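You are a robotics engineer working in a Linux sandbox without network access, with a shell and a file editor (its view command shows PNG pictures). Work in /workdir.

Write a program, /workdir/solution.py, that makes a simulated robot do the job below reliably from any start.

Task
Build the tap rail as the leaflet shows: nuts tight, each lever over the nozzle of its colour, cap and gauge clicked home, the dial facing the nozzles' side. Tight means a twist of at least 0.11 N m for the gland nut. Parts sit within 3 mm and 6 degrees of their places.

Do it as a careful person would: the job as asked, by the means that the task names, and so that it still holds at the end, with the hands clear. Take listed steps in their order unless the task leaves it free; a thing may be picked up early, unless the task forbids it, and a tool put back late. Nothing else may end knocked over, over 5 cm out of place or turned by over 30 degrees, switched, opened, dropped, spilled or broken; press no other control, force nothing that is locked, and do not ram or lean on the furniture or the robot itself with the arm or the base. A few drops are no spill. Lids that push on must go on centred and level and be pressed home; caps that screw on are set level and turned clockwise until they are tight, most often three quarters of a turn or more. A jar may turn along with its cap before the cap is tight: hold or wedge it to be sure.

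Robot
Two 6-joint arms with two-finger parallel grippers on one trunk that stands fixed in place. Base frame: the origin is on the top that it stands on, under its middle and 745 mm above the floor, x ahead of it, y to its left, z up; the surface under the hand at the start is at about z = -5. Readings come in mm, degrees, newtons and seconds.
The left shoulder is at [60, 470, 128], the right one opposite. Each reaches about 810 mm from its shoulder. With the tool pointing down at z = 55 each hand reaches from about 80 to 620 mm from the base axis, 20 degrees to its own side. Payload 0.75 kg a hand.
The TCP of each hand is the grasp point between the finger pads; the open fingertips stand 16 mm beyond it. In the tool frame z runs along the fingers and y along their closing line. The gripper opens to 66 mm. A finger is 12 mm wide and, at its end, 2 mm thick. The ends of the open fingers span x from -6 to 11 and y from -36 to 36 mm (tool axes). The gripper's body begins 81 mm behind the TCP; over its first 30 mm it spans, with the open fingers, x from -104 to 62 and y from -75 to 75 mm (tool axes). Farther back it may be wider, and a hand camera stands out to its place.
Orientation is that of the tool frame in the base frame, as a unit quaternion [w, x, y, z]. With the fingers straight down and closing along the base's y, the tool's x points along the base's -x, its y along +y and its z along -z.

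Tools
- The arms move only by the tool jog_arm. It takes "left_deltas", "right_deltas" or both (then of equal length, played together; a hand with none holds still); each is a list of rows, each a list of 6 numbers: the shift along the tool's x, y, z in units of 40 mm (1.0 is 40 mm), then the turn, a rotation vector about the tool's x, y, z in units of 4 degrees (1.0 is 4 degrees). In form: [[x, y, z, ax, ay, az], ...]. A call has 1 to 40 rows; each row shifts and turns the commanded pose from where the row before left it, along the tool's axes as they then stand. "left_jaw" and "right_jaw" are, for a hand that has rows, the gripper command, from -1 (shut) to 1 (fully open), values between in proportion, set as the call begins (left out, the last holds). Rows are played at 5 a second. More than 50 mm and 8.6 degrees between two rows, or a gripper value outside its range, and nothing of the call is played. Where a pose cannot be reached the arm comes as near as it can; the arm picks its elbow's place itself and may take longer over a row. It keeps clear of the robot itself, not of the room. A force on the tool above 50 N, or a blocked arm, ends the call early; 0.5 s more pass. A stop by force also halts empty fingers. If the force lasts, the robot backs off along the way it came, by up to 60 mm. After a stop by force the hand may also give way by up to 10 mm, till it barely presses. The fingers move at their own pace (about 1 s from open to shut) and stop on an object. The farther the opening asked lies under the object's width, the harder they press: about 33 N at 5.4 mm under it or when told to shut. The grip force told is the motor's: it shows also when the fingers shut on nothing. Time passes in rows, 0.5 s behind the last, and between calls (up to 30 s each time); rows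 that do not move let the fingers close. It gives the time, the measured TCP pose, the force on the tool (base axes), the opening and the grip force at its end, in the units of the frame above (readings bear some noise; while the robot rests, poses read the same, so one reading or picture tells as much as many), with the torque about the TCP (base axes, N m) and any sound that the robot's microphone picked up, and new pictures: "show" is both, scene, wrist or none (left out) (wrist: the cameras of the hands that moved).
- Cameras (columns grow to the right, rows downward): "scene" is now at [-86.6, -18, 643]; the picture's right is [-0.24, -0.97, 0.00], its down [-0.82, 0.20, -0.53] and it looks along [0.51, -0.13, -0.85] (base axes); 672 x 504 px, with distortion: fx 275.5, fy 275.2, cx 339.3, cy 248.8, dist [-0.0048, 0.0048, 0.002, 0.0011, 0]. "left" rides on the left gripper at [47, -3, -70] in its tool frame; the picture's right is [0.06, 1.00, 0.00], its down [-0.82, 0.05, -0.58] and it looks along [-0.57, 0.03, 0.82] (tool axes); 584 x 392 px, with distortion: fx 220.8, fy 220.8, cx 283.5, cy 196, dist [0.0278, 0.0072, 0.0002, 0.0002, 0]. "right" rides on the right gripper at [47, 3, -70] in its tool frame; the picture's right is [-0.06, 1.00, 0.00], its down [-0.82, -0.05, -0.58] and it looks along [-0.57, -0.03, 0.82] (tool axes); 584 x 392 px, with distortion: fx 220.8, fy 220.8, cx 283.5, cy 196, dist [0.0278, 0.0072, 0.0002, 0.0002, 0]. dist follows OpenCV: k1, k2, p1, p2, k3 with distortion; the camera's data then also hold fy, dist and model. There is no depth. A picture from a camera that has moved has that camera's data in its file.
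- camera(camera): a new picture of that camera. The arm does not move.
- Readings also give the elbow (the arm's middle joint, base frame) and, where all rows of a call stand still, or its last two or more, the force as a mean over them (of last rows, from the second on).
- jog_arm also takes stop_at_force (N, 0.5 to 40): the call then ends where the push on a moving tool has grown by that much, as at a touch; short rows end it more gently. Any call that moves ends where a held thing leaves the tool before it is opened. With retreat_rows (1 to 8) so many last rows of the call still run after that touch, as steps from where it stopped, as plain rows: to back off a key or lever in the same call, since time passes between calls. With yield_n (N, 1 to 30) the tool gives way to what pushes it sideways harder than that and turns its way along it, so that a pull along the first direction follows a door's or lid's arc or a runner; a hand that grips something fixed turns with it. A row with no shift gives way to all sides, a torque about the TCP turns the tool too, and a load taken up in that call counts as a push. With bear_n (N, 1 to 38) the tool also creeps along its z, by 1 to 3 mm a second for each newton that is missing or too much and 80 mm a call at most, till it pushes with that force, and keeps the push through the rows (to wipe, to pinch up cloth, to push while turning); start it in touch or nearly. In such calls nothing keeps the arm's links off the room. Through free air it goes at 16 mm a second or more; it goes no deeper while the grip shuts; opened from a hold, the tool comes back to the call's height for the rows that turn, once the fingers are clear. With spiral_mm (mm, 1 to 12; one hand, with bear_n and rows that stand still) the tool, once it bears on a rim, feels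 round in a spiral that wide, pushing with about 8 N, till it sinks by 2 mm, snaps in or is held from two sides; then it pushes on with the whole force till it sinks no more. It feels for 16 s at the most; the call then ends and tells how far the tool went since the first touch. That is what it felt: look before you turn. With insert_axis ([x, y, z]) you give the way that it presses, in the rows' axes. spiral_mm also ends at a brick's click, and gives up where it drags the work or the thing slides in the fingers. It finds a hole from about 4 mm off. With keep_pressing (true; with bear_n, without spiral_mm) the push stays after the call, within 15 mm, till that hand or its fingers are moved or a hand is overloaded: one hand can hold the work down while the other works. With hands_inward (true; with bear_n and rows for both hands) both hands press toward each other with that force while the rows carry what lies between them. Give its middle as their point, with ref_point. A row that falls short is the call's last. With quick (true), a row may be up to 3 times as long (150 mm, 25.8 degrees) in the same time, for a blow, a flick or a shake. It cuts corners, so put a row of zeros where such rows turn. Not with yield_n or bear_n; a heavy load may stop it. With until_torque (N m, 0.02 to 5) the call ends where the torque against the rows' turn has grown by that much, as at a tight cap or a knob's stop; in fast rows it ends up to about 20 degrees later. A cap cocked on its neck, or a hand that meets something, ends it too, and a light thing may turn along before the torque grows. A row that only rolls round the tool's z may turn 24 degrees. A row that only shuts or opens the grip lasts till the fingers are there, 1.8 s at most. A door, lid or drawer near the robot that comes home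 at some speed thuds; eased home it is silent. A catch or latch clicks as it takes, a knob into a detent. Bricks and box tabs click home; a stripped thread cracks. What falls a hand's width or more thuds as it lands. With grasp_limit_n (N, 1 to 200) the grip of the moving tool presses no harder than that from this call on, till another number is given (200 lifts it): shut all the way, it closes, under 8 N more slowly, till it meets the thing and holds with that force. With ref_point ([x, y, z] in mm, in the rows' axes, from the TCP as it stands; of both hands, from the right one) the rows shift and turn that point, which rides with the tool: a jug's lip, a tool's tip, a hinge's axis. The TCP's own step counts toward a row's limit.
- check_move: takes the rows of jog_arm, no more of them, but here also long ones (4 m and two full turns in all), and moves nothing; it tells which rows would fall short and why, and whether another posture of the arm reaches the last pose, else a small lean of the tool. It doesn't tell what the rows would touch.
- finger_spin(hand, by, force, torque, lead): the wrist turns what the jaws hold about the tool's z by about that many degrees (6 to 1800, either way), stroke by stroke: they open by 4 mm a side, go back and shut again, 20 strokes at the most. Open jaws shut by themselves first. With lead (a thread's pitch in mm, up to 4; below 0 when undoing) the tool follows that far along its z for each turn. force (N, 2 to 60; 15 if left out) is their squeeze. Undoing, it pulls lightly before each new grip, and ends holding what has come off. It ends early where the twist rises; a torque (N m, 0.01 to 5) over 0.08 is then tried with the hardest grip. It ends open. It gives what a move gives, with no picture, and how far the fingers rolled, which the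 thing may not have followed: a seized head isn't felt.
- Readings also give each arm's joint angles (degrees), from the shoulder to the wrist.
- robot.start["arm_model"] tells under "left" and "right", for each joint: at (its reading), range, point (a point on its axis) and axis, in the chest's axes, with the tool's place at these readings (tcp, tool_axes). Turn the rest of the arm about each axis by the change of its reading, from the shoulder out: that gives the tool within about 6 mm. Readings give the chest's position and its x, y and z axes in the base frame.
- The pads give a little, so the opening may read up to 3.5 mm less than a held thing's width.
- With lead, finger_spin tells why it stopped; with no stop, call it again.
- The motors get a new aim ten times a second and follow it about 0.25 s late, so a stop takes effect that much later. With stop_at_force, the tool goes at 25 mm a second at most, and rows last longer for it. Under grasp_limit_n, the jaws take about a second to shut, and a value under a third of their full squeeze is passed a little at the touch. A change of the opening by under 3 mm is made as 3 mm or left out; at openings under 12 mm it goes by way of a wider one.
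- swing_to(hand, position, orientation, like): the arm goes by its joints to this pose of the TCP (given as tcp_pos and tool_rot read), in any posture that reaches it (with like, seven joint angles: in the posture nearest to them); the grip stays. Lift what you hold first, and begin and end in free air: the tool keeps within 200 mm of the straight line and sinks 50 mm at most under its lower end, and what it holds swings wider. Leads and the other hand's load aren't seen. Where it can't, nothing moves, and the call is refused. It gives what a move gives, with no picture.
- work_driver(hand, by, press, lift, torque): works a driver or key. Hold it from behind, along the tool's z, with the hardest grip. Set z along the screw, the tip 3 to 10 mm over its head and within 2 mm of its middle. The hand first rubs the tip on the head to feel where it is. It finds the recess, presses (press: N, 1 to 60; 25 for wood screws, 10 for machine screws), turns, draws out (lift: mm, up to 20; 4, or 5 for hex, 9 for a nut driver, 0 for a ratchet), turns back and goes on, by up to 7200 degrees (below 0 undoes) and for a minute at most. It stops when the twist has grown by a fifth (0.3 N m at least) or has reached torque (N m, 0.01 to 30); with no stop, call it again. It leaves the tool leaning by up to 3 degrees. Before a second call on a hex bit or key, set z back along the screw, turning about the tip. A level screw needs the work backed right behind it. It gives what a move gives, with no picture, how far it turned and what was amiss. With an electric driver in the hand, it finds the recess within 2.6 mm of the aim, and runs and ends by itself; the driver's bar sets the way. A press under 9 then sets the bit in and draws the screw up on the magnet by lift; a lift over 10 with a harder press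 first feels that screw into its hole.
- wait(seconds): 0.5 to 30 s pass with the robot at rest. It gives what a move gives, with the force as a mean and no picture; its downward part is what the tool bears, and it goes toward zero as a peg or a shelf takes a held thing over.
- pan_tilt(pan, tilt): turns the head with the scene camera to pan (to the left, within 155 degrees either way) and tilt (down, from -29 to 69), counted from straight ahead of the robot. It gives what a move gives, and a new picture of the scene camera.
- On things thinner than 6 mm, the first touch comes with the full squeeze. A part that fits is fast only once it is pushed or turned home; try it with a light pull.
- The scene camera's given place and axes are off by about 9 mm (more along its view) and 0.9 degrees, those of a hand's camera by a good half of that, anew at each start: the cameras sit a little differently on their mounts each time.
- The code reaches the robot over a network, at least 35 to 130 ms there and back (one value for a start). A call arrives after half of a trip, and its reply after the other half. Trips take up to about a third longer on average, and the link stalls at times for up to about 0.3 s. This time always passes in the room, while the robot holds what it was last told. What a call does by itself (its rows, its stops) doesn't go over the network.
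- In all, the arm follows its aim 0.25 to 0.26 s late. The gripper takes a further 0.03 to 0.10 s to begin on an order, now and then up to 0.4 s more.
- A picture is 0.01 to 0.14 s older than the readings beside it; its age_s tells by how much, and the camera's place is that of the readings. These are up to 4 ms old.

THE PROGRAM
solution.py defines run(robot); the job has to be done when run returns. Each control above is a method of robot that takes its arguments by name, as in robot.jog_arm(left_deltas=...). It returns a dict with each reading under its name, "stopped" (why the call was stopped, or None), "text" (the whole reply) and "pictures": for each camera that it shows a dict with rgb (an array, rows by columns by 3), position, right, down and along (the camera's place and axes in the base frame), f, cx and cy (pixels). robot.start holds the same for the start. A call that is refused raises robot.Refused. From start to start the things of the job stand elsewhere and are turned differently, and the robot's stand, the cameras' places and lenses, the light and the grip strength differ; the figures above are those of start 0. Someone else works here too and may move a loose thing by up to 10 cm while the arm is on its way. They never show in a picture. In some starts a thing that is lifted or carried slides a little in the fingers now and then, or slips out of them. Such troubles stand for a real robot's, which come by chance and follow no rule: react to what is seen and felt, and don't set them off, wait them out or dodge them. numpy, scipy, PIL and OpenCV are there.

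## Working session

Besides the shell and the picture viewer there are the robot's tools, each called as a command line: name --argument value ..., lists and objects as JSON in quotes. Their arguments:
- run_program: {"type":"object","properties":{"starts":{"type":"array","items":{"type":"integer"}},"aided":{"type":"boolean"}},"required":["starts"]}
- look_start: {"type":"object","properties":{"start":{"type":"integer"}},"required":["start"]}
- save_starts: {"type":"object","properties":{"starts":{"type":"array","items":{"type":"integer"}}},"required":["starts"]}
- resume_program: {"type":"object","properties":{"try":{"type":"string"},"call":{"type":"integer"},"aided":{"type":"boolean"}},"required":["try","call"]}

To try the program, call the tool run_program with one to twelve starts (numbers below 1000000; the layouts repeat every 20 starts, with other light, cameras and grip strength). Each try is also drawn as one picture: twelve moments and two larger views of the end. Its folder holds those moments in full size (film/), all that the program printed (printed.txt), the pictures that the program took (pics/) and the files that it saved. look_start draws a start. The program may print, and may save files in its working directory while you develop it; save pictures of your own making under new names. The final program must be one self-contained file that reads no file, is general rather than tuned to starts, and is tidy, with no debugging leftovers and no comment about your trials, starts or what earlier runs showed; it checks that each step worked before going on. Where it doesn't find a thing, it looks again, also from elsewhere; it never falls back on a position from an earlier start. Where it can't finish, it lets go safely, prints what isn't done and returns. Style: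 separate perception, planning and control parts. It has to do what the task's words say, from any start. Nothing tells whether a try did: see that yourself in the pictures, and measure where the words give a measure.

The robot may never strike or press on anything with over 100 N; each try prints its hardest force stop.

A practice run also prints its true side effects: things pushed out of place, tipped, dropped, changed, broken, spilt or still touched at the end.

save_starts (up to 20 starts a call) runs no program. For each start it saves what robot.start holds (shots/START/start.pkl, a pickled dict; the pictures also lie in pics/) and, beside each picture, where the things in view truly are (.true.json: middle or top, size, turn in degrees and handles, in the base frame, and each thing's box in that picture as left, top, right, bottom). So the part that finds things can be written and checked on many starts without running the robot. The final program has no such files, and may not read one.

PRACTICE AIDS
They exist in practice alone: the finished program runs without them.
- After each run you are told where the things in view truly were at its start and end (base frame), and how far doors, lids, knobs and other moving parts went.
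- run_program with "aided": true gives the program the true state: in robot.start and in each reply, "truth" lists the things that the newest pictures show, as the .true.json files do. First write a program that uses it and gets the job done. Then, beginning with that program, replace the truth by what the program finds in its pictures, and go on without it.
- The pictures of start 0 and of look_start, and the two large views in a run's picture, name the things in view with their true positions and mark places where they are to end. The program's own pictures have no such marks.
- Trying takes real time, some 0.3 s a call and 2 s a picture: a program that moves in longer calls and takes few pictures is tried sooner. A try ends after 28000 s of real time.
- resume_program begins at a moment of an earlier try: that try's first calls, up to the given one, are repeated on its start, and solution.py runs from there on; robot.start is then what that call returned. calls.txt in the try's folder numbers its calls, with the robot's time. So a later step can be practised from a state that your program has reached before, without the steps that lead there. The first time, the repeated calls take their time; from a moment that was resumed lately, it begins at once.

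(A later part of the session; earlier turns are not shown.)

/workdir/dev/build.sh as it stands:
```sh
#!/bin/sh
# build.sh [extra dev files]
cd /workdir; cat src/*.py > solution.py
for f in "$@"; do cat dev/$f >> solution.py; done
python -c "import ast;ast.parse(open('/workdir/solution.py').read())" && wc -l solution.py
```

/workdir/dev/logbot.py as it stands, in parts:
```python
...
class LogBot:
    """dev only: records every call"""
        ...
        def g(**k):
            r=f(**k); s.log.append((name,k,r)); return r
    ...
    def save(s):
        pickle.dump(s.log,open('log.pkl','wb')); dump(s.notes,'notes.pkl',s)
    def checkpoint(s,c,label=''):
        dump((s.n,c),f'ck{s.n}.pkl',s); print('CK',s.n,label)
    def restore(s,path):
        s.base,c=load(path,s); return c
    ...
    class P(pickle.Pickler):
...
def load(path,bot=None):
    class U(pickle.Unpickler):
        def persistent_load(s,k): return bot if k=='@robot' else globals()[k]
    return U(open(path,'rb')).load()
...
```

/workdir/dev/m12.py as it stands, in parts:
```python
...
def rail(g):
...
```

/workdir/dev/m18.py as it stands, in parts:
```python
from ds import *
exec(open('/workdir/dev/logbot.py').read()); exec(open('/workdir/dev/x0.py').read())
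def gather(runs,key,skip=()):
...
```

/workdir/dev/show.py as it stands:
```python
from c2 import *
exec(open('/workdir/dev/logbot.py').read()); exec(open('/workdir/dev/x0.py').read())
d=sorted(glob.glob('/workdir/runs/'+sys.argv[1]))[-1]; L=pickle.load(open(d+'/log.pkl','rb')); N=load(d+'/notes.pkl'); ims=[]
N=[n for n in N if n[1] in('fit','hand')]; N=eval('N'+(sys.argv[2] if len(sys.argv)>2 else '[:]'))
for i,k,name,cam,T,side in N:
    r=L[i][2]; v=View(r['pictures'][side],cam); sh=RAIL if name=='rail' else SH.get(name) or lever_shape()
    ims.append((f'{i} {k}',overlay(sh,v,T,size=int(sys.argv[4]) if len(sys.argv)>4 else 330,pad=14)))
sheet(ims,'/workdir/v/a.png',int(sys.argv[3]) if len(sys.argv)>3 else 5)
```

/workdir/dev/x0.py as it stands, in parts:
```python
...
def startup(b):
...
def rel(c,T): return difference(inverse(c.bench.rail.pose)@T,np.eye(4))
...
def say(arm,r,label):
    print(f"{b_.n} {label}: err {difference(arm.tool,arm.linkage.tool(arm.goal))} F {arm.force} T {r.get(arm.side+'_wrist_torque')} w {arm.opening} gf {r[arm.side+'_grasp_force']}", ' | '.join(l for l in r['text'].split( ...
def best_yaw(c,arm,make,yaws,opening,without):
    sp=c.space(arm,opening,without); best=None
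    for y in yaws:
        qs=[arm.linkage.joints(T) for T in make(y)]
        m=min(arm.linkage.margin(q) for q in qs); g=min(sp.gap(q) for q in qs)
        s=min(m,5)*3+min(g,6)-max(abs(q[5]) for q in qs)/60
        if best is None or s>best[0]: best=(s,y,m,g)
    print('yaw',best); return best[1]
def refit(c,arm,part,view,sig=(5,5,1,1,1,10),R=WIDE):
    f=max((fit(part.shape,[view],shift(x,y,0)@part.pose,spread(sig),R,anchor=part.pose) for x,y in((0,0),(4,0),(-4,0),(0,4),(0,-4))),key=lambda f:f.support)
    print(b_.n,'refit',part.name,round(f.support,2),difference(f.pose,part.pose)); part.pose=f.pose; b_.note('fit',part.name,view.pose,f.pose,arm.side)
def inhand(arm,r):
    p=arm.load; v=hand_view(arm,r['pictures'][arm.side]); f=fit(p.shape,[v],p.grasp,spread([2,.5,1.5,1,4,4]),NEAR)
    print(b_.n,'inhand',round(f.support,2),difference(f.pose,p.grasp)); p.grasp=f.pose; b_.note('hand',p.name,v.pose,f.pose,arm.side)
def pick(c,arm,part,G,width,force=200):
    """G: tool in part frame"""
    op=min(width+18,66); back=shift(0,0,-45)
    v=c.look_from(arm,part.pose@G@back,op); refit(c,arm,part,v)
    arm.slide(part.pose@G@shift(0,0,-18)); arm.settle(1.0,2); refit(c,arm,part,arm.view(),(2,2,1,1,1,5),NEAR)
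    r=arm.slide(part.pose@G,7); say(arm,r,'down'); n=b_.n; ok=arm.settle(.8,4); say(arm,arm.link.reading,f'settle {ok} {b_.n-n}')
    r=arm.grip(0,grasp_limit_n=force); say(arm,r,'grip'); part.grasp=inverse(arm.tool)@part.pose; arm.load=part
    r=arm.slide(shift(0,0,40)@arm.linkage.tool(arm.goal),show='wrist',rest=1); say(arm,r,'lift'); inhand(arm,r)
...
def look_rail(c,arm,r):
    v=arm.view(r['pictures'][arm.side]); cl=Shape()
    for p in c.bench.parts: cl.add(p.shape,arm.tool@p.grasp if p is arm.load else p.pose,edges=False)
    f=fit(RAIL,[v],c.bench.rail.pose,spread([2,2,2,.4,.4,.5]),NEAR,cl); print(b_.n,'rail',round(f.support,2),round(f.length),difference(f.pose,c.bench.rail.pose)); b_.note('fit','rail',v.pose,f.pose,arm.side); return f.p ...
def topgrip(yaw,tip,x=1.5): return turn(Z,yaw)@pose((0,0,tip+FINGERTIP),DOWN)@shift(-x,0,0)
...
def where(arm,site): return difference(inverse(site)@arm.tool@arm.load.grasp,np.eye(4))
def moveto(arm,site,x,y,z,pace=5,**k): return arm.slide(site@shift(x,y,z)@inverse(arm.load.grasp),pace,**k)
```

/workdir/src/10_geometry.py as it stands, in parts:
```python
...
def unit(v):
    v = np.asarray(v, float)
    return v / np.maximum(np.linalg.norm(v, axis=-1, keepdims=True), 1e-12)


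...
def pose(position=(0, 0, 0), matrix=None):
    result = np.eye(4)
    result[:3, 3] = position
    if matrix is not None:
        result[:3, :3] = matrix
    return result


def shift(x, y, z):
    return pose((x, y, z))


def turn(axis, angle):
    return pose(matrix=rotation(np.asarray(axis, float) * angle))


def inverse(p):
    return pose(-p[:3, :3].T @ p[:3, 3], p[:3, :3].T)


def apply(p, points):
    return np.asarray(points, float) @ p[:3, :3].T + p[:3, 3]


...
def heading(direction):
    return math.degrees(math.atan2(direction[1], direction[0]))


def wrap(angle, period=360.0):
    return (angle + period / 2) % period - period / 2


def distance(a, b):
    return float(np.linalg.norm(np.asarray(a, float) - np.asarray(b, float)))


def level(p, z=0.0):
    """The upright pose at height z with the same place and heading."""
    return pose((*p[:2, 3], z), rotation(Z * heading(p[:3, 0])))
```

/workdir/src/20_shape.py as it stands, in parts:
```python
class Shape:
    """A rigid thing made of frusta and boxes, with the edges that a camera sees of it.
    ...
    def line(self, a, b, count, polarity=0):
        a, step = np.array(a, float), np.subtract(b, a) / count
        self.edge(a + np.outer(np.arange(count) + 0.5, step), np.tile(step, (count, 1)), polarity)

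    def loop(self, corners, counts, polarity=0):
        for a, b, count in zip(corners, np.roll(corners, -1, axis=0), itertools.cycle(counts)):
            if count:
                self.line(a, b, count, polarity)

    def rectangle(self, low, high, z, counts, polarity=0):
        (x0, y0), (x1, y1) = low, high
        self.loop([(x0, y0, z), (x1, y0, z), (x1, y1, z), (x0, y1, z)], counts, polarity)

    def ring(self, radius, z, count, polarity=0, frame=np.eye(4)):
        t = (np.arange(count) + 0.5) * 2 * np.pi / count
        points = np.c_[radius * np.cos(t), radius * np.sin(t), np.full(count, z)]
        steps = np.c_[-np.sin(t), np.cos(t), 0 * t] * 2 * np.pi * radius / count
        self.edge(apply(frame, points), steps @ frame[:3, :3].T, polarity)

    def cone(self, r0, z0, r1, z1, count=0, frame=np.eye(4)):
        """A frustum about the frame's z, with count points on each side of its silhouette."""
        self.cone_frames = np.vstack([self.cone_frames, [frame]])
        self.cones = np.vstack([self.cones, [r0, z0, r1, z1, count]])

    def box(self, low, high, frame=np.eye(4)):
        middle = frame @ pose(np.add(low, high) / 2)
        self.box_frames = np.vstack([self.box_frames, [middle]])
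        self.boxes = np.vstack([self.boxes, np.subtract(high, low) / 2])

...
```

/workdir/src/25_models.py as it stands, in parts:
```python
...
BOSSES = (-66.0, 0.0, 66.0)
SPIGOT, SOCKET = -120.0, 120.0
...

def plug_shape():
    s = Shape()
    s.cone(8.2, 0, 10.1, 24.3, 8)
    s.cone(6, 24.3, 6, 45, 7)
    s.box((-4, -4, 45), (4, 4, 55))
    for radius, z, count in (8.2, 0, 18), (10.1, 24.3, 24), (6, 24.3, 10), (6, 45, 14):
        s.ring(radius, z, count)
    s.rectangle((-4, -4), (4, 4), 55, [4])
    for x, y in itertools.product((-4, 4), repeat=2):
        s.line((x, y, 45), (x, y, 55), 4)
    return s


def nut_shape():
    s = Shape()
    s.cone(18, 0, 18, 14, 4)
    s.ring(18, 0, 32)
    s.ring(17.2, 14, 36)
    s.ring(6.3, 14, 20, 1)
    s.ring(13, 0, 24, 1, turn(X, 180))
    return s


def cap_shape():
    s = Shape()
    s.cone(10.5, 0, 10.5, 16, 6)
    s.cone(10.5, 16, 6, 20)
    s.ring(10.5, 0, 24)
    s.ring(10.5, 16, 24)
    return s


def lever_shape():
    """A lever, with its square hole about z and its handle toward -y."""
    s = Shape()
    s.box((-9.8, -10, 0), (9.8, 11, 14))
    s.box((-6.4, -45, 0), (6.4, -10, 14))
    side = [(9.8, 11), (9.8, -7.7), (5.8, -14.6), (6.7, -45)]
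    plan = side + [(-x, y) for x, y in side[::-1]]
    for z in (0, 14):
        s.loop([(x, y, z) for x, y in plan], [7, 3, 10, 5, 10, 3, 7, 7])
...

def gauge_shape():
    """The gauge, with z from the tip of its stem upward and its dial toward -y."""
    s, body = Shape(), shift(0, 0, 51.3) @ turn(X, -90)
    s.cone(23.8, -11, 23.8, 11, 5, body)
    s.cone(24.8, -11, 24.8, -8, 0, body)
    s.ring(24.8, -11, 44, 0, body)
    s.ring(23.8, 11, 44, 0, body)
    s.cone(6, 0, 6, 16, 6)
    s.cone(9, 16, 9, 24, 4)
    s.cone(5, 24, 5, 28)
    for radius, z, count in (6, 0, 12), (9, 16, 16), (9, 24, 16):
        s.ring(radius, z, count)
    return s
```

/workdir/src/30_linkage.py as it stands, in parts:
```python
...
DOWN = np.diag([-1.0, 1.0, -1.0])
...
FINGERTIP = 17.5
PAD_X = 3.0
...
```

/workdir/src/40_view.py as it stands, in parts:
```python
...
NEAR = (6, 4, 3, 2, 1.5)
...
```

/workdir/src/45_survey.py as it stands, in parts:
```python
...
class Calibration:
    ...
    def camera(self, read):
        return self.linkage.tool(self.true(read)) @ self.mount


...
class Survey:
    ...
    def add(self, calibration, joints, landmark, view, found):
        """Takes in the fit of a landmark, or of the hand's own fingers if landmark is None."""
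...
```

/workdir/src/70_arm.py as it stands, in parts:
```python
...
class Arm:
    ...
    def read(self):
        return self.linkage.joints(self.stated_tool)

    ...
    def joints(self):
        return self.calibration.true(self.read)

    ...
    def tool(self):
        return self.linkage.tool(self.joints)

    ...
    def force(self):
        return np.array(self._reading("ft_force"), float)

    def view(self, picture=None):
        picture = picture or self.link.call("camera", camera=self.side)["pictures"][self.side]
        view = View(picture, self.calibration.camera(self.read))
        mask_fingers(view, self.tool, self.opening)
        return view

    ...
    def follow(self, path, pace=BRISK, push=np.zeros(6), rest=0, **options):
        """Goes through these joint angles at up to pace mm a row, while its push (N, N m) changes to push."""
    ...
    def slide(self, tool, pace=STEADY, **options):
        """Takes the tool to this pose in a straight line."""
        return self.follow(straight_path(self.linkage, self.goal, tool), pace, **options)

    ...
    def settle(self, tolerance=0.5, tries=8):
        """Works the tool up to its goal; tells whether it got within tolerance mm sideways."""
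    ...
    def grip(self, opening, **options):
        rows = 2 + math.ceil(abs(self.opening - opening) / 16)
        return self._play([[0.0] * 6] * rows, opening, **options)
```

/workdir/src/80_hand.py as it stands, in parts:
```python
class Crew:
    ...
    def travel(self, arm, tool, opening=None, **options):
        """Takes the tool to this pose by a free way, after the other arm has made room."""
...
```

View /workdir/v/a.png

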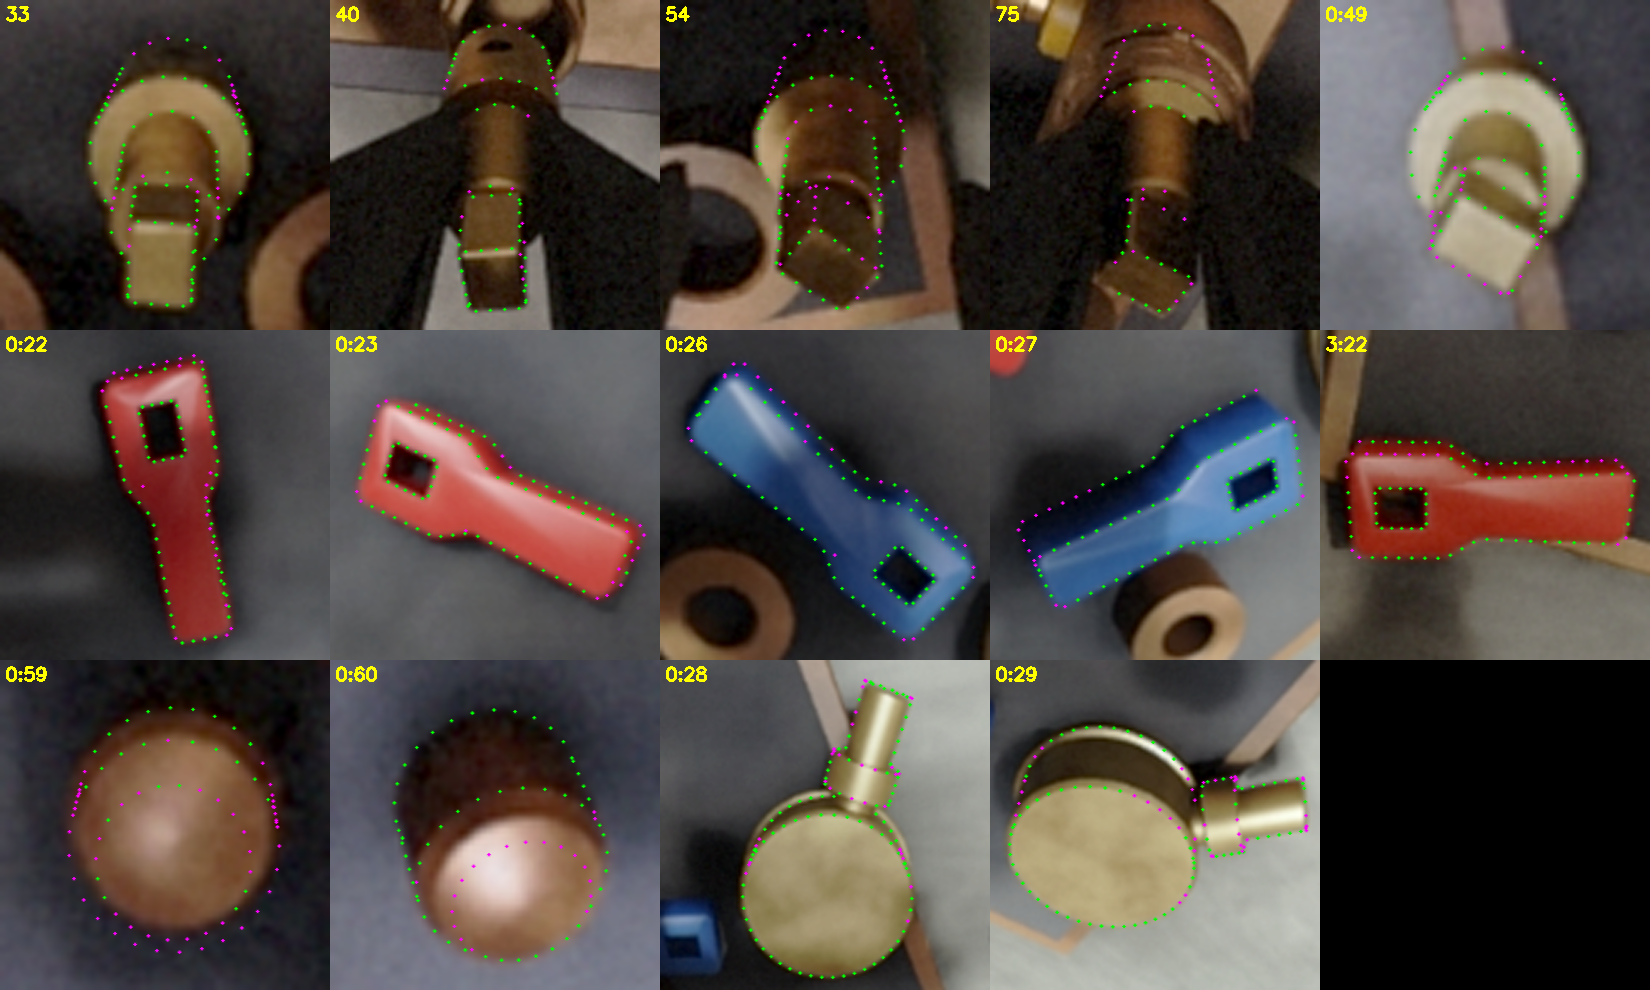

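```bash
cd /workdir && python - <<'EOF'
p='src/25_models.py'; s=open(p).read()
s=s[:s.index('def plug_shape')]+'''def plug_shape():
    """A plug, with the long side of its key and its bore along y."""
    s = Shape()
    s.cone(8.6, 0, 10.1, 24, 8)
    s.cone(6, 24, 6, 44.8, 7)
    s.box((-3.4, -4.65, 44.8), (3.4, 4.65, 55))
    for radius, z, count in (8.6, 0, 18), (10.1, 24, 24), (6, 24, 10), (6, 44.8, 14):
        s.ring(radius, z, count)
    s.rectangle((-3.4, -4.65), (3.4, 4.65), 55, [4, 5])
    for x, y in itertools.product((-3.4, 3.4), (-4.65, 4.65)):
        s.line((x, y, 44.8), (x, y, 55), 4)
    return s


def nut_shape():
    s = Shape()
    s.cone(18, 0, 18, 12.15, 4)
    s.cone(18, 12.15, 16.7, 14)
    for radius, z, count in (17.9, 0, 32), (18, 12.15, 32), (16.7, 14, 32), (6.6, 14, 20):
        s.ring(radius, z, count)
    s.ring(13, 0, 24, 1, turn(X, 180))
    return s


def cap_shape():
    s = Shape()
    s.cone(11, 0, 11, 17.5, 6)
    s.cone(11, 17.5, 9.3, 20)
    for radius, z, count in (11, 0, 24), (11, 17.5, 24), (9.3, 20, 20):
        s.ring(radius, z, count)
    return s


def lever_shape():
    """A lever, with its hole about z and its handle toward -y."""
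    s = Shape()
    s.box((-9.9, -10, 0), (9.9, 10, 14))
    s.box((-6.2, -46, 0), (6.2, -10, 14))
    side = [(9.9, 10), (9.9, -8.8), (5.8, -16), (6.8, -46)]
    plan = side + [(-x, y) for x, y in side[::-1]]
    for z in (0.3, 13.7):
        s.loop([(x, y, z) for x, y in plan], [7, 3, 10, 5, 10, 3, 7, 7])
    for frame in shift(0, 0, 14), turn(Y, 180):
        s.loop(apply(frame, [(-3.8, -5.1, 0), (3.8, -5.1, 0), (3.8, 5.1, 0), (-3.8, 5.1, 0)]), [4, 5], 1)
    return s


'''+s[s.index('def gauge_shape'):].replace('51.3','51.6')
open(p,'w').write(s)
EOF
cat >> dev/x0.py <<'EOF'
def tru(b,side,near,r=30):
    x=b.camera(camera=side); print('   truth',[(t['name'][-6:],t['centre'],t['yaw'],t['tilt'],t['foot_top_z']) for t in x['truth'] if distance(t['centre'][:2],near[:2])<r and 'leaf' not in t['name'] and 'board' not in t['name']])
def carry_over(c,arm,x,z,yaws):
    p=arm.load; site=c.bench.rail.pose@shift(x,0,0)
    ys=best_yaw(c,arm,lambda y:[site@shift(0,0,z)@turn(Z,y)@inverse(p.grasp)],yaws,40,(p,))
    r=c.travel(arm,site@shift(0,0,z+12)@turn(Z,ys)@inverse(p.grasp),rest=1,show='wrist'); inhand(arm,r); R=look_rail(c,arm,r); c.bench.rail.pose=level(R,c.bench.table); return R@shift(x,0,0)@turn(Z,ys)
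def descend(arm,site,zs,dx=0,dy=0,stop=4):
    out=[]
    for z in zs:
        r=moveto(arm,site,dx,dy,z); w=where(arm,site); snd=[l for l in r['text'].split('\n') if 'sound' in l or 'heard' in l or 'click' in l]
        out.append(f'{z}:({w[0]:.1f},{w[1]:.1f},{w[2]:.1f},y{w[5]:.0f})F{arm.force[2]:.0f}{snd or ""}')
        if w[2]>z+stop: break
    print(b_.n,' '.join(out)); return w
def let_go(c,arm,site,z,opening):
    p=arm.load; moveto(arm,site,0,0,z); arm.grip(opening); arm.load=None; p.pose=site@shift(0,0,z)
    return arm.slide(shift(0,0,45)@arm.linkage.tool(arm.goal),show='wrist',rest=1)
EOF
cat > dev/x4.py <<'EOF'

def run(robot):
    global b_
    b=b_=LogBot(robot)
    try:
        c=startup(b); b.checkpoint(c,'calibrated'); arm=c.arms['left']; x=BOSSES[0]; P=lambda k:[p for p in c.bench.parts if k in p.name]
        plug=P('plug')[0]; site=c.bench.rail.pose@shift(x,0,0)
        y=best_yaw(c,arm,lambda y:[plug.pose@topgrip(y,27),site@shift(0,0,60)@topgrip(y,27)],range(0,360,15),30,(plug,))
        pick(c,arm,plug,topgrip(y,27),12); site=carry_over(c,arm,x,60,[0,180]); moveto(arm,site,0,0,58); arm.settle(.8,3)
        w=descend(arm,site,(48,38,32,28,25)); let_go(c,arm,site,29,30); b.checkpoint(c,'plug')
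        nut=P('nut')[2]; y=best_yaw(c,arm,lambda y:[nut.pose@topgrip(y,1.5,2)],range(0,360,15),54,(nut,))
        pick(c,arm,nut,topgrip(y,1.5,2),36); site=carry_over(c,arm,x,86,range(0,360,15)); moveto(arm,site,0,0,80); arm.settle(.8,3)
        w=descend(arm,site,(72,62,54,50,47)); moveto(arm,site,0,0,49); arm.grip(50); arm.load=None; nut.pose=site@shift(0,0,49)
        def roll_to(a,z,**k):
            q=arm.linkage.joints(site@shift(0,0,z)@pose((0,0,9),DOWN)); q[5]=a; return arm.follow([q],**k)
        def pos(): return (apply(inverse(site)@arm.tool,(0,0,9))).round(1)
        roll_to(-150,49); arm.settle(.8,3); tru(b,'left',site[:3,3]); done=0; b.checkpoint(c,'nut on')
        for stroke in range(4):
            arm.grip(0,grasp_limit_n=200); out=[]
            for a in range(-125,151,25):
                r=roll_to(a,48-stroke,pace=25); tq=r['left_wrist_torque'][2]; out.append(f"{tq:.2f}/{pos()[2]:.1f}/{arm.force[2]:.0f}")
                if tq>.2: done+=1
                if done>=1: break
            print(stroke,' '.join(out),pos()); say(arm,r,'end'); tru(b,'left',site[:3,3])
            if done:
                for k in range(4):
                    r=roll_to(arm.goal[5]+1.5,48-stroke,pace=25); print('   more',r['left_wrist_torque'],arm.read[5],pos())
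                tru(b,'left',site[:3,3])
            arm.grip(50)
            if done: break
            roll_to(-150,48-stroke); arm.settle(.8,2)
        r=arm.slide(shift(0,0,60)@arm.linkage.tool(arm.goal),show='wrist',rest=1); tru(b,'left',site[:3,3],80); look_rail(c,arm,r); b.checkpoint(c,'tight')
        cap=P('cap')[0]; y=best_yaw(c,arm,lambda y:[cap.pose@topgrip(y,4,2)],range(0,360,15),40,(cap,))
        pick(c,arm,cap,topgrip(y,4,2),22); site=carry_over(c,arm,SPIGOT,50,range(0,360,15)); moveto(arm,site,0,0,47); arm.settle(.6,4)
        w=descend(arm,site,(43,39,35,32,29,26,23,20,17),stop=14); inhand(arm,b.camera(camera='left')); r=let_go(c,arm,site,round(w[2]),40); tru(b,'left',site[:3,3]); refit(c,arm,cap,arm.view(r['pictures']['left'])); b.checkpoint(c,'cap')
    finally: b.save()
EOF
sh dev/build.sh logbot.py x0.py x4.py
```

```text
1292 solution.py
```

run_program --starts '[21]' --aided true

```text
start 21: the program ran to its end; ended at 352 s after 183 calls; force stops 0; side effects: none; picture: runs/013_start21/film.png
truly, at the start (base frame, mm): tap rail middle [272.0, -47.0, 27.0], turned -19.0 degrees; taper plug middle [352.0, 256.0, 37.0], turned 84.0 degrees; red tap lever middle [466.0, -436.0, 17.0], turned -90.0 degrees; taper plug middle [409.0, 172.0, 37.0], turned -136.0 degrees; yellow tap lever middle [228.0, -256.0, 9.0], turned -98.0 degrees; taper plug middle [366.0, 177.0, 37.0], turned -51.0 degrees; blue tap lever middle [393.0, -270.0, 17.0], turned -59.0 degrees; gland nut middle [272.0, 319.0, 14.0], turned 13.0 degrees; gland nut middle [390.0, 318.0, 17.0], turned 46.0 degrees; gland nut middle [248.0, 117.0, 17.0], turned 10.0 degrees; blanking cap middle [153.0, 225.0, 10.0], turned 27.0 degrees; pressure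 gauge middle [327.0, -438.0, 21.0], turned 129.0 degrees; tap rail parts board middle [311.0, 215.0, 13.0], turned -87.0 degrees; tap rail parts board middle [363.0, -351.0, 12.0], turned -89.0 degrees; tap rail leaflet middle [585.0, -80.0, 132.0], turned -86.0 degrees
truly, at the end (base frame, mm): tap rail middle [272.0, -47.0, 27.0], turned -19.0 degrees; red tap lever middle [466.0, -436.0, 17.0], turned -90.0 degrees; taper plug middle [409.0, 172.0, 37.0], turned -136.0 degrees; yellow tap lever middle [228.0, -256.0, 9.0], turned -98.0 degrees; blue tap lever middle [393.0, -270.0, 17.0], turned -59.0 degrees; gland nut middle [272.0, 319.0, 14.0], turned 13.0 degrees; gland nut middle [390.0, 318.0, 17.0], turned 46.0 degrees; gland nut middle [210.0, -25.0, 53.0], turned -3.0 degrees; blanking cap middle [159.0, -7.0, 44.0], turned 11.0 degrees; pressure gauge middle [327.0, -438.0, 21.0], turned 129.0 degrees; tap rail parts board middle [311.0, 215.0, 13.0], turned -87.0 degrees; tap rail parts board middle [363.0, -351.0, 12.0], turned -89.0 degrees; tap rail leaflet middle [585.0, -80.0, 132.0], turned -86.0 degrees
   0.05  0.22] F [0.  0.4 1.6] T [-0.12, 0.33, 0.01] w 35.0 gf 33.1 
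   truth [('r plug', [210.0, -25.0, 56.0], -20.0, 0, [29.0, 84.0]), ('nd nut', [210.0, -25.0, 53.0], -179.0, 0, [46.0, 60.0])]
3 0.04/45.6/2 -0.01/45.8/3 0.01/45.7/1 0.00/45.2/-0 0.01/45.2/0 0.02/45.3/-1 0.13/45.3/-1 0.49/45.1/0 [-0.   0.5 45.1]
142 end: err [0.07 0.52 0.14 0.12 0.21 3.2 ] F [-1.4  4.   0. ] T [-0.12, 0.1, 0.49] w 34.7 gf 33.0 
   truth [('r plug', [210.0, -25.0, 56.0], -20.0, 0, [29.0, 84.0]), ('nd nut', [210.0, -25.0, 53.0], -3.0, 0, [46.0, 60.0])]
   more [0.17, 0.22, 0.32] 52.22723688457847 [ 0.   0.3 45.1]
   more [-0.14, 0.01, 0.36] 53.43887745412185 [ 0.1  0.6 45.1]
   more [0.17, 0.0, 0.43] 54.88380712846667 [-0.   0.3 45.1]
   more [-0.13, 0.13, 0.52] 55.2442702274513 [ 0.   0.3 45.1]
   truth [('r plug', [210.0, -25.0, 56.0], -20.0, 0, [29.0, 84.0]), ('nd nut', [210.0, -25.0, 53.0], -3.0, 0, [46.0, 60.0])]
   truth [('p rail', [272.0, -47.0, 27.0], -19.0, 0, [0.0, 54.0]), ('r plug', [210.0, -25.0, 56.0], -20.0, 0, [29.0, 84.0]), ('nd nut', [210.0, -25.0, 53.0], -3.0, 0, [46.0, 60.0])]
151 rail 0.76 1394 [ 0.32  0.53  1.37  0.11  0.09 -0.24]
CK 151 tight
yaw (np.float64(18.897222096875296), 270, 31.041960834267854, 4.000000000000085)
152 refit blanking cap 0.76 [-2.87 -2.7   0.71 -1.15 -0.44 -0.27]
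156 refit blanking cap 0.79 [-0.01 -0.61  1.47 -1.13 -0.34 -0.03]
157 down: err [-1.53 -0.5  -0.74 -0.13 -0.16  0.16] F [ 0.1 -0.5  3.2] T [0.15, 0.06, -0.04] w 39.6 gf 0.1 
161 settle False 4: err [-0.79  0.86 -0.54  0.3   0.26 -0.19] F [-1.8  3.4  0.7] T [0.03, -0.07, -0.03] w 39.6 gf 0.1 
162 grip: err [-0.85  0.91 -0.48  0.09  0.56 -0.36] F [-2.5  2.1 -1.1] T [-0.01, -0.05, -0.03] w 20.9 gf 33.1 
163 lift: err [ 0.76  1.62 -0.08  0.35  0.45 -0.31] F [ 0.7  0.3 -4.3] T [-0.15, -0.05, -0.01] w 20.9 gf 33.0 
163 inhand 0.85 [-1.32 -0.11  0.67 -0.49 -1.44 -0.21]
yaw (np.float64(20.972988308087753), 30, 33.024559241526624, 7.0710678118655)
164 inhand 0.74 [ 0.19  0.06 -0.14 -0.37  0.18 -0.17]
164 rail 0.68 301 [-0.09 -0.41  0.75 -0.06  0.27 -0.24]
178 43:(0.9,-1.3,43.7,y-0)F1 39:(0.7,-0.7,41.2,y-0)F3 35:(0.7,-0.8,37.4,y-0)F2 32:(0.8,-0.8,35.7,y-0)F3 29:(0.4,-1.0,32.6,y0)F3 26:(0.2,-1.2,32.3,y-0)F10 23:(0.2,-1.2,32.1,y-0)F16 20:(0.1,-1.7,32.1,y-0)F20 17:(-0.1,-1.7,31.9,y-0)F22
179 inhand 0.59 [ 1.69 -0.03 -1.73  0.14  2.12 -0.08]
   truth [('ng cap', [159.0, -7.0, 44.0], 11.0, 0, [34.0, 54.0])]
183 refit blanking cap 0.75 [ 0.16  0.22  0.52 -1.   -0.06  0.22]
CK 183 cap
```

```bash
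cd /workdir && sed -n 2,34p runs/013_start21/printed.txt | grep -vE '^yaw|down:|grip:|lift:' | cut -c1-230; cd dev; python - <<'EOF'
import pickle
L=pickle.load(open('../runs/013_start21/log.pkl','rb'))
keys=set(); 
for i,x in enumerate(L):
    for l in x[2].get('text','').split('\n'):
        k=l.split(':')[0]
        if k not in keys and not k.startswith(('left_','right_')): keys.add(k); print(i,l[:100])
EOF
python show.py 013_start21 "[-7:]" 4 400
```

```text
33 refit taper plug 0.81 [-1.88  0.38  0.83 -0.05  0.05  0.78]
35 refit taper plug 0.81 [ 0.51 -0.24  0.87  0.04 -0.38  0.15]
40 settle True 4: err [ 0.71 -0.01  0.06  0.25 -0.09  0.02] F [-1.1  0.2 -3.6] T [-0.08, -0.05, 0.03] w 29.9 gf 0.0 
42 inhand 0.86 [-0.19  0.03  1.04 -0.29  0.4   2.39]
43 inhand 0.81 [-0.22  0.04  1.27 -0.03  0.77 -1.81]
43 rail 0.72 2083 [ 0.36 -0.45  0.91  0.1  -0.03  0.07]
51 48:(0.6,-0.4,49.3,y-0)F2 38:(0.0,0.0,39.4,y-0)F2 32:(0.0,-0.5,33.0,y-0)F3 28:(-0.0,-1.0,28.5,y-0)F2 25:(0.1,-1.1,27.2,y-0)F5
CK 54 plug
55 refit gland nut 0.83 [-3.47 -0.6   1.6   0.51 -0.29  0.22]
58 refit gland nut 0.88 [ 0.07 -0.66  0.45  0.03 -0.16 -0.05]
63 settle False 4: err [ 0.48  1.57 -2.38  0.35  0.11 -0.09] F [ 0.1 -2.5 -3.2] T [0.03, -0.03, -0.01] w 53.8 gf 0.1 
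65 inhand 0.84 [ 0.3   1.21 -0.33  1.68  0.26  0.15]
66 inhand 0.9 [-0.07  0.17  0.3  -0.    0.29  0.04]
66 rail 0.78 847 [-0.45 -0.35  0.78 -0.12  0.09 -0.  ]
72 72:(-0.2,0.4,72.5,y-0)F2 62:(-0.6,0.1,62.6,y0)F2 54:(-0.3,-0.8,53.9,y-0)F2 50:(-0.1,-0.2,50.2,y-0)F2 47:(-0.2,-0.2,50.2,y-0)F12
   truth [('r plug', [210.0, -25.0, 56.0], -20.0, 0, [29.0, 84.0]), ('nd nut', [210.0, -26.0, 56.0], -3.0, 0, [49.0, 63.0])]
CK 76 nut on
0 0.00/48.1/5 0.02/48.0/3 -0.03/47.9/10 0.03/47.8/8 -0.01/47.7/5 -0.02/47.4/4 0.02/47.3/4 0.01/47.3/1 0.04/47.2/5 0.05/47.1/2 0.01/47.0/7 0.00/46.9/7 [ 0.3 -0.3 46.9]
89 end: err [ 0.26 -0.29 -1.09  0.05  0.2   0.24] F [ 0.2 -1.9  6.8] T [0.09, 0.17, 0.0] w 34.5 gf 32.9 
   truth [('r plug', [210.0, -25.0, 56.0], -20.0, 0, [29.0, 84.0]), ('nd nut', [210.0, -26.0, 55.0], 59.0, 0, [48.0, 62.0])]
1 0.07/46.8/0 0.03/46.7/1 0.04/46.7/0 0.03/46.6/1 0.03/46.6/-2 0.04/46.5/-1 0.04/46.5/-1 0.01/46.4/1 0.04/46.3/-2 0.04/46.2/0 0.05/46.1/-4 0.04/46.1/-4 [ 0.3  0.2 46.1]
108 end: err [ 0.27  0.19 -0.86 -0.04 -0.01  0.08] F [-0.2 -1.5 -4.3] T [-0.14, 0.25, 0.04] w 34.7 gf 33.0 
   truth [('r plug', [210.0, -25.0, 56.0], -20.0, 0, [29.0, 84.0]), ('nd nut', [210.0, -25.0, 54.0], 120.0, 0, [47.0, 61.0])]
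0 t: 0.0
0 chest position: [0.1, -0.3, 127.8]
0 chest axes: [[1.0, 0.0002, 0.0], [-0.0002, 1.0, 0.0], [0.0, 0.0, 1.0]]
0 head pan, tilt: [-10.8, 63.1]
2 left joints allow a turn about the tool's z of: [180.0, -160.0]
4 right joints allow a turn about the tool's z of: [160.0, -180.0]
35 taken
```

View /workdir/v/a.png

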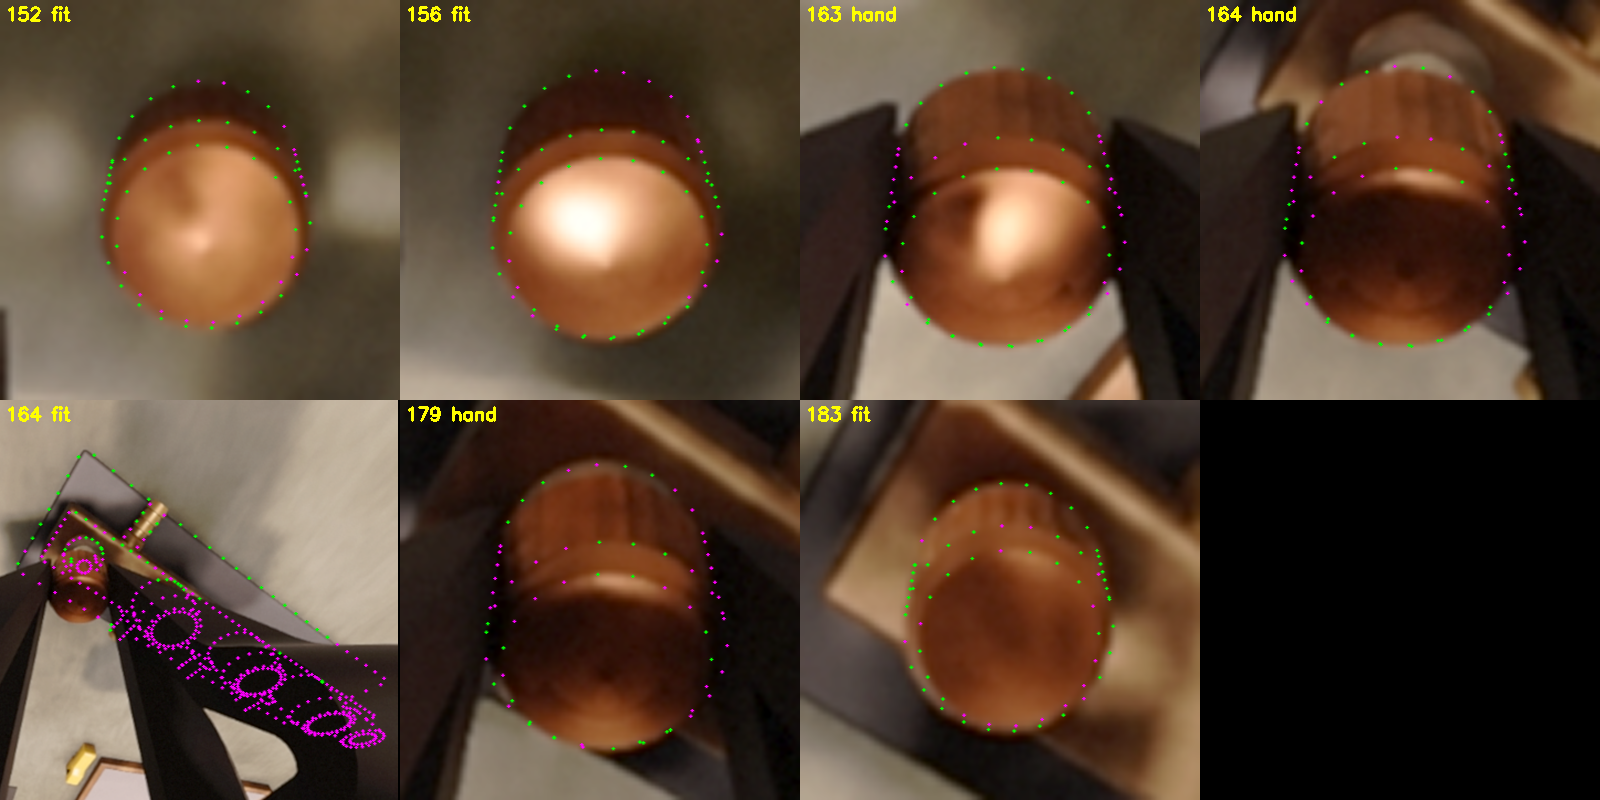

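```bash
cd /workdir && cat >> dev/x0.py <<'EOF'
def grip_pose(point,closing,approach,depth):
    z,y=unit(approach),unit(closing); x=np.cross(y,z); return pose(np.array(point,float)+(depth-FINGERTIP)*z-PAD_X*x,np.c_[x,y,z])
def extra(r): return [l for l in r['text'].split('\n') if not l.startswith(('t:','left_','right_','chest','head','truth','left joints','right joints'))]
def press(c,arm,top,forces,yaws=range(0,360,15)):
    y=best_yaw(c,arm,lambda y:[top@topgrip(y,3,3)],yaws,0,()); c.travel(arm,top@topgrip(y,12,3),0); arm.slide(top@topgrip(y,2,3),5); arm.settle(.8,3); arm.slide(top@topgrip(y,-1,3),5); out=[]
    for f in forces:
        r=arm.follow([arm.goal],5,push=np.array([0,0,-f,0,0,0.])); out.append(f"{f}:{apply(inverse(top)@arm.tool,(3,0,FINGERTIP)).round(1)}F{arm.force[2]:.0f}{extra(r) or ''}")
    print(b_.n,'press',' '.join(out)); arm.follow([arm.goal],10); return arm.slide(top@topgrip(y,45,3),show='wrist',rest=1,opening=50)
EOF
cat > dev/x5.py <<'EOF'

def run(robot):
    global b_
    b=b_=LogBot(robot)
    try:
        c=b.restore('/workdir/runs/013_start21/ck32.pkl'); c.link.reading=robot.start; arm=c.arms['left']; x=BOSSES[0]; P=lambda k:[p for p in c.bench.parts if k in p.name]
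        plug=P('plug')[0]; site=c.bench.rail.pose@shift(x,0,0)
        y=best_yaw(c,arm,lambda y:[plug.pose@topgrip(y,27),site@shift(0,0,60)@topgrip(y,27)],range(0,360,15),30,(plug,))
        pick(c,arm,plug,topgrip(y,27),12); site=carry_over(c,arm,x,60,[20,200]); moveto(arm,site,0,0,58); arm.settle(.8,3)
        w=descend(arm,site,(48,38,32,28,25)); let_go(c,arm,site,29,30)
        nut=P('nut')[2]; y=best_yaw(c,arm,lambda y:[nut.pose@topgrip(y,1.5,2)],range(0,360,15),54,(nut,))
        pick(c,arm,nut,topgrip(y,1.5,2),36); site=carry_over(c,arm,x,86,range(0,360,15)); moveto(arm,site,0,0,80); arm.settle(.8,3)
        w=descend(arm,site,(72,62,54,50,47)); moveto(arm,site,0,0,49); arm.grip(50); arm.load=None; nut.pose=site@shift(0,0,46)
        def roll_to(a,z,**k):
            q=arm.linkage.joints(site@shift(0,0,z)@pose((0,0,9),DOWN)); q[5]=a; return arm.follow([q],**k)
        def pos(): return (apply(inverse(site)@arm.tool,(0,0,9))).round(1)
        for stroke in range(4):
            roll_to(-160,49-stroke); arm.settle(.8,2); arm.grip(0)
            r=roll_to(160 if stroke<3 else -120,48.2-stroke,until_torque=.2); print('stroke',pos(),r['left_wrist_torque'],arm.opening,extra(r))
            if stroke<3: arm.grip(50)
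        out=[]
        for k in range(40):
            r=roll_to(arm.goal[5]+4,45.5,pace=20); tq=r['left_wrist_torque'][2]; out.append(f'{arm.read[5]+160+960:.0f}:{tq:.2f}')
            if tq>.35: break
        print(' '.join(out)); arm.grip(50)
        r=arm.slide(shift(0,0,60)@arm.linkage.tool(arm.goal),show='wrist',rest=1); tru(b,'left',site[:3,3])
        cap=P('cap')[0]; y=best_yaw(c,arm,lambda y:[cap.pose@topgrip(y,4,2)],range(0,360,15),40,(cap,))
        pick(c,arm,cap,topgrip(y,4,2),22); site=carry_over(c,arm,SPIGOT,50,range(0,360,15)); moveto(arm,site,0,0,47); arm.settle(.6,4)
        w=descend(arm,site,(43,39,35,32,29),stop=14); r=let_go(c,arm,site,34,40); tru(b,'left',site[:3,3])
        press(c,arm,site@shift(0,0,54),(5,10,15,20,25,30,35)); tru(b,'left',site[:3,3])
        print('=== lever'); arm=c.arms['right']; lev=P('blue')[0]; site=c.bench.rail.pose@shift(x,0,0)
        y=best_yaw(c,arm,lambda y:[lev.pose@topgrip(y,1.5,2),site@shift(0,0,90)@turn(Z,20)@topgrip(y,1.5,2)],(90-90,180),38,(lev,))
        G=grip_pose((0,0,7),X if y==0 else -X,-Z,5.5); pick(c,arm,lev,G,20)
        site=carry_over(c,arm,x,108,[20]); refit(c,arm,plug,arm.view(),(.3,.3,.3,.3,.3,8),NEAR); site=site@turn(Z,wrap(heading(plug.pose[:3,0])-heading(site[:3,0]),180)); print('key yaw',rel(c,site))
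        for dx,dy in((2,0),(0,-2),(-1.2,0),(0,1.2),(0,0),(0,0),(0,0)):
            moveto(arm,site,dx,dy,89); moveto(arm,site,dx,dy,86); arm.settle(.5,3); print('  start',where(arm,site))
            w=descend(arm,site,(83,80,77,74),dx,dy,6)
            if w[2]<79 and dx==dy==0: break
        w=descend(arm,site,(71,68,65),stop=8); inhand(arm,b.camera(camera='right')); tru(b,'right',site[:3,3],40)
        moveto(arm,site,0,0,w[2]); out=[]
        for a in(-5,-10,-15,-20):
            r=moveto(arm,site@turn(Z,a),0,0,w[2],20); out.append(f"{a}:{where(arm,site)[5]:.1f}/{r['right_wrist_torque'][2]}")
        print(out); r=let_go(c,arm,site@turn(Z,-20),w[2],38); tru(b,'right',site[:3,3],40); refit(c,arm,lev,arm.view(r['pictures']['right']))
        print('=== gauge'); g=P('gauge')[0]; so=c.bench.rail.pose@shift(SOCKET,0,0); gp=lambda s:grip_pose((0,0,51.6),s*X,-Z-Y,6)
        y=best_yaw(c,arm,lambda s:[g.pose@gp(s)],(1,-1),66,(g,)); pick(c,arm,g,gp(y),48)
        site=carry_over(c,arm,SOCKET,52,range(0,360,15)); print('gauge yaw',rel(c,site)); moveto(arm,site,0,0,47); arm.settle(.6,4)
        w=descend(arm,site,(43,39,35,31,28,25)); inhand(arm,b.camera(camera='right')); moveto(arm,site,0,0,w[2]); arm.grip(66); arm.load=None; g.pose=site@shift(0,0,w[2])
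        r=arm.slide(arm.linkage.tool(arm.goal)@shift(0,0,-50),show='wrist',rest=1); tru(b,'right',site[:3,3]); refit(c,arm,g,arm.view(r['pictures']['right']),(2,2,3,3,3,8))
        top=level(g.pose,g.pose[2,3])@shift(0,0,75.4); press(c,arm,top,(5,10,15,20,25,30,35),(0,180)); tru(b,'right',site[:3,3])
    finally: b.save()
EOF
sed -i 's/^    print(.yaw.,best); return/    if best[2]<0 or best[3]<1: print("yaw",best)\n    return/; s/ say(arm,r,.down.);//; s/ say(arm,r,.grip.);//; s/ say(arm,r,.lift.);//; s/; say(arm,arm.link.reading,f.settle {ok} {b_.n-n}.)//' dev/x0.py
python - <<'EOF'
p='/workdir/dev/x0.py'; s=open(p).read()
s=s.replace("snd=[l for l in r['text'].split('\\n') if 'sound' in l or 'heard' in l or 'click' in l]","snd=extra(r)"); open(p,'w').write(s)
EOF
head -1 runs/013_start21/printed.txt; sh dev/build.sh logbot.py x0.py x5.py
```

```text
CK 32 calibrated
1315 solution.py
```

resume_program --try "013_start21" --call 32 --aided true

```text
start 21: the program crashed; ended at 330 s after 136 calls; force stops 0; side effects: none; picture: runs/014_start21/film.png
truly, at the start (base frame, mm): tap rail middle [272.0, -47.0, 27.0], turned -19.0 degrees; taper plug middle [352.0, 256.0, 37.0], turned 84.0 degrees; red tap lever middle [466.0, -436.0, 17.0], turned -90.0 degrees; taper plug middle [409.0, 172.0, 37.0], turned -136.0 degrees; yellow tap lever middle [228.0, -256.0, 9.0], turned -98.0 degrees; taper plug middle [366.0, 177.0, 37.0], turned -51.0 degrees; blue tap lever middle [393.0, -270.0, 17.0], turned -59.0 degrees; gland nut middle [272.0, 319.0, 14.0], turned 13.0 degrees; gland nut middle [390.0, 318.0, 17.0], turned 46.0 degrees; gland nut middle [248.0, 117.0, 17.0], turned 10.0 degrees; blanking cap middle [153.0, 225.0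, 10.0], turned 27.0 degrees; pressure gauge middle [327.0, -438.0, 21.0], turned 129.0 degrees; tap rail parts board middle [311.0, 215.0, 13.0], turned -87.0 degrees; tap rail parts board middle [363.0, -351.0, 12.0], turned -89.0 degrees; tap rail leaflet middle [585.0, -80.0, 132.0], turned -86.0 degrees
truly, at the end (base frame, mm): tap rail middle [272.0, -47.0, 27.0], turned -19.0 degrees; taper plug middle [210.0, -25.0, 56.0], turned 2.0 degrees; red tap lever middle [466.0, -436.0, 17.0], turned -90.0 degrees; taper plug middle [409.0, 172.0, 37.0], turned -136.0 degrees; yellow tap lever middle [228.0, -256.0, 9.0], turned -98.0 degrees; taper plug middle [366.0, 177.0, 37.0], turned -51.0 degrees; blue tap lever middle [393.0, -270.0, 17.0], turned -59.0 degrees; gland nut middle [272.0, 319.0, 14.0], turned 13.0 degrees; gland nut middle [390.0, 318.0, 17.0], turned 46.0 degrees; gland nut middle [210.0, -25.0, 53.0], turned -4.0 degrees; blanking cap middle [159.0, -8.0, 43.0], turned 7.0 degrees; pressure gauge middle [327.0, -438.0, 21.0], turned 129.0 degrees; tap rail parts board middle [363.0, -351.0, 12.0], turned -89.0 degrees; tap rail leaflet middle [585.0, -80.0, 132.0], turned -86.0 degrees; tap rail parts board middle [311.0, 215.0, 13.0], turned -87.0 degrees
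0)F4 47:(0.1,-0.2,50.8,y0)F10
stroke [-0.3  0.3 48.1] [-0.15, 0.04, -0.02] 35.0 []
stroke [-0.4  1.1 46.3] [-0.23, -0.01, 0.05] 34.7 []
stroke [ 0.4  0.5 45.3] [0.0, 0.14, -0.01] 34.5 []
stroke [ 0.5  0.5 45.7] [-0.24, -0.3, 0.0] 34.7 []
1006:0.06 1010:0.00 1014:0.01 1018:0.01 1022:0.02 1026:0.01 1030:-0.01 1034:-0.04 1038:-0.03 1042:0.03 1046:0.07 1050:0.01 1054:0.00 1058:0.02 1062:0.05 1066:0.05 1070:0.06 1074:0.09 1078:0.07 1081:0.11 1085:0.25 1087:0.52
   truth [('r plug', [210.0, -25.0, 56.0], 2.0, 0, [29.0, 84.0]), ('nd nut', [210.0, -25.0, 53.0], -4.0, 0, [46.0, 60.0])]
126 refit blanking cap 0.68 [-2.81 -2.56  0.65 -0.91 -0.43 -0.25]
130 refit blanking cap 0.79 [ 0.07 -0.73  1.44 -1.21 -0.37 -0.08]
135 inhand 0.76 [-1.03  0.7   0.48 -0.13 -1.14 -0.03]
136 inhand 0.72 [ 0.06  0.02 -0.08 -0.26 -0.07 -0.09]
136 rail 0.63 363 [ 0.23 -0.42  1.22 -0.04 -0.27 -0.14]
146 43:(0.1,-2.1,46.0,y-0)F2 39:(-0.3,-1.0,38.9,y-0)F2 35:(0.0,-1.0,36.4,y-0)F2 32:(0.4,-1.0,33.4,y-0)F3 29:(0.4,-1.4,33.1,y-0)F5
   truth [('ng cap', [159.0, -8.0, 44.0], 8.0, 0, [34.0, 54.0])]
163 press 5:[-0.1  0.9  0.1]F12 10:[-0.2  0.9 -0. ]F17 15:[-0.2  0.9 -0.2]F22 20:[-0.3  1.  -0.3]F24 25:[-0.3  1.4 -1.2]F37['heard: snap'] 30:[-0.4  1.3 -1.2]F41 35:[-0.5  1.3 -1.2]F42
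   truth [('ng cap', [159.0, -8.0, 43.0], 7.0, 0, [33.0, 53.0])]
=== lever
Traceback (most recent call last):
  File "solution.py", line 1298, in run
    G=grip_pose((0,0,7),X if y==0 else -X,-Z,5.5); pick(c,arm,lev,G,20)
                                                   ~~~~^^^^^^^^^^^^^^^^
  File "solution.py", line 1224, in pick
    v=c.look_from(arm,part.pose@G@back,op); refit(c,arm,part,v)
  File "solution.py", line 1109, in look_from
    reply = self.travel(arm, tool, opening, rest=1, show="wrist")
  File "solution.py", line 1091, in travel
    return arm.follow(path, opening=opening, **options)
           ~~~~~~~~~~^^^^^^^^^^^^^^^^^^^^^^^^^^^^^^^^^^
  File "solution.py", line 1038, in follow
    return self._play(rows + [[0.0] * 6] * rest, **options)
           ~~~~~~~~~~^^^^^^^^^^^^^^^^^^^^^^^^^^^^^^^^^^^^^^
  File "solution.py", line 1016, in _play
    raise Setback(f"the {self.side} arm was stopped: {reply['stopped'] or 'out of reach'}")
<run_path>.Setback: the right arm was stopped: out of reach
```

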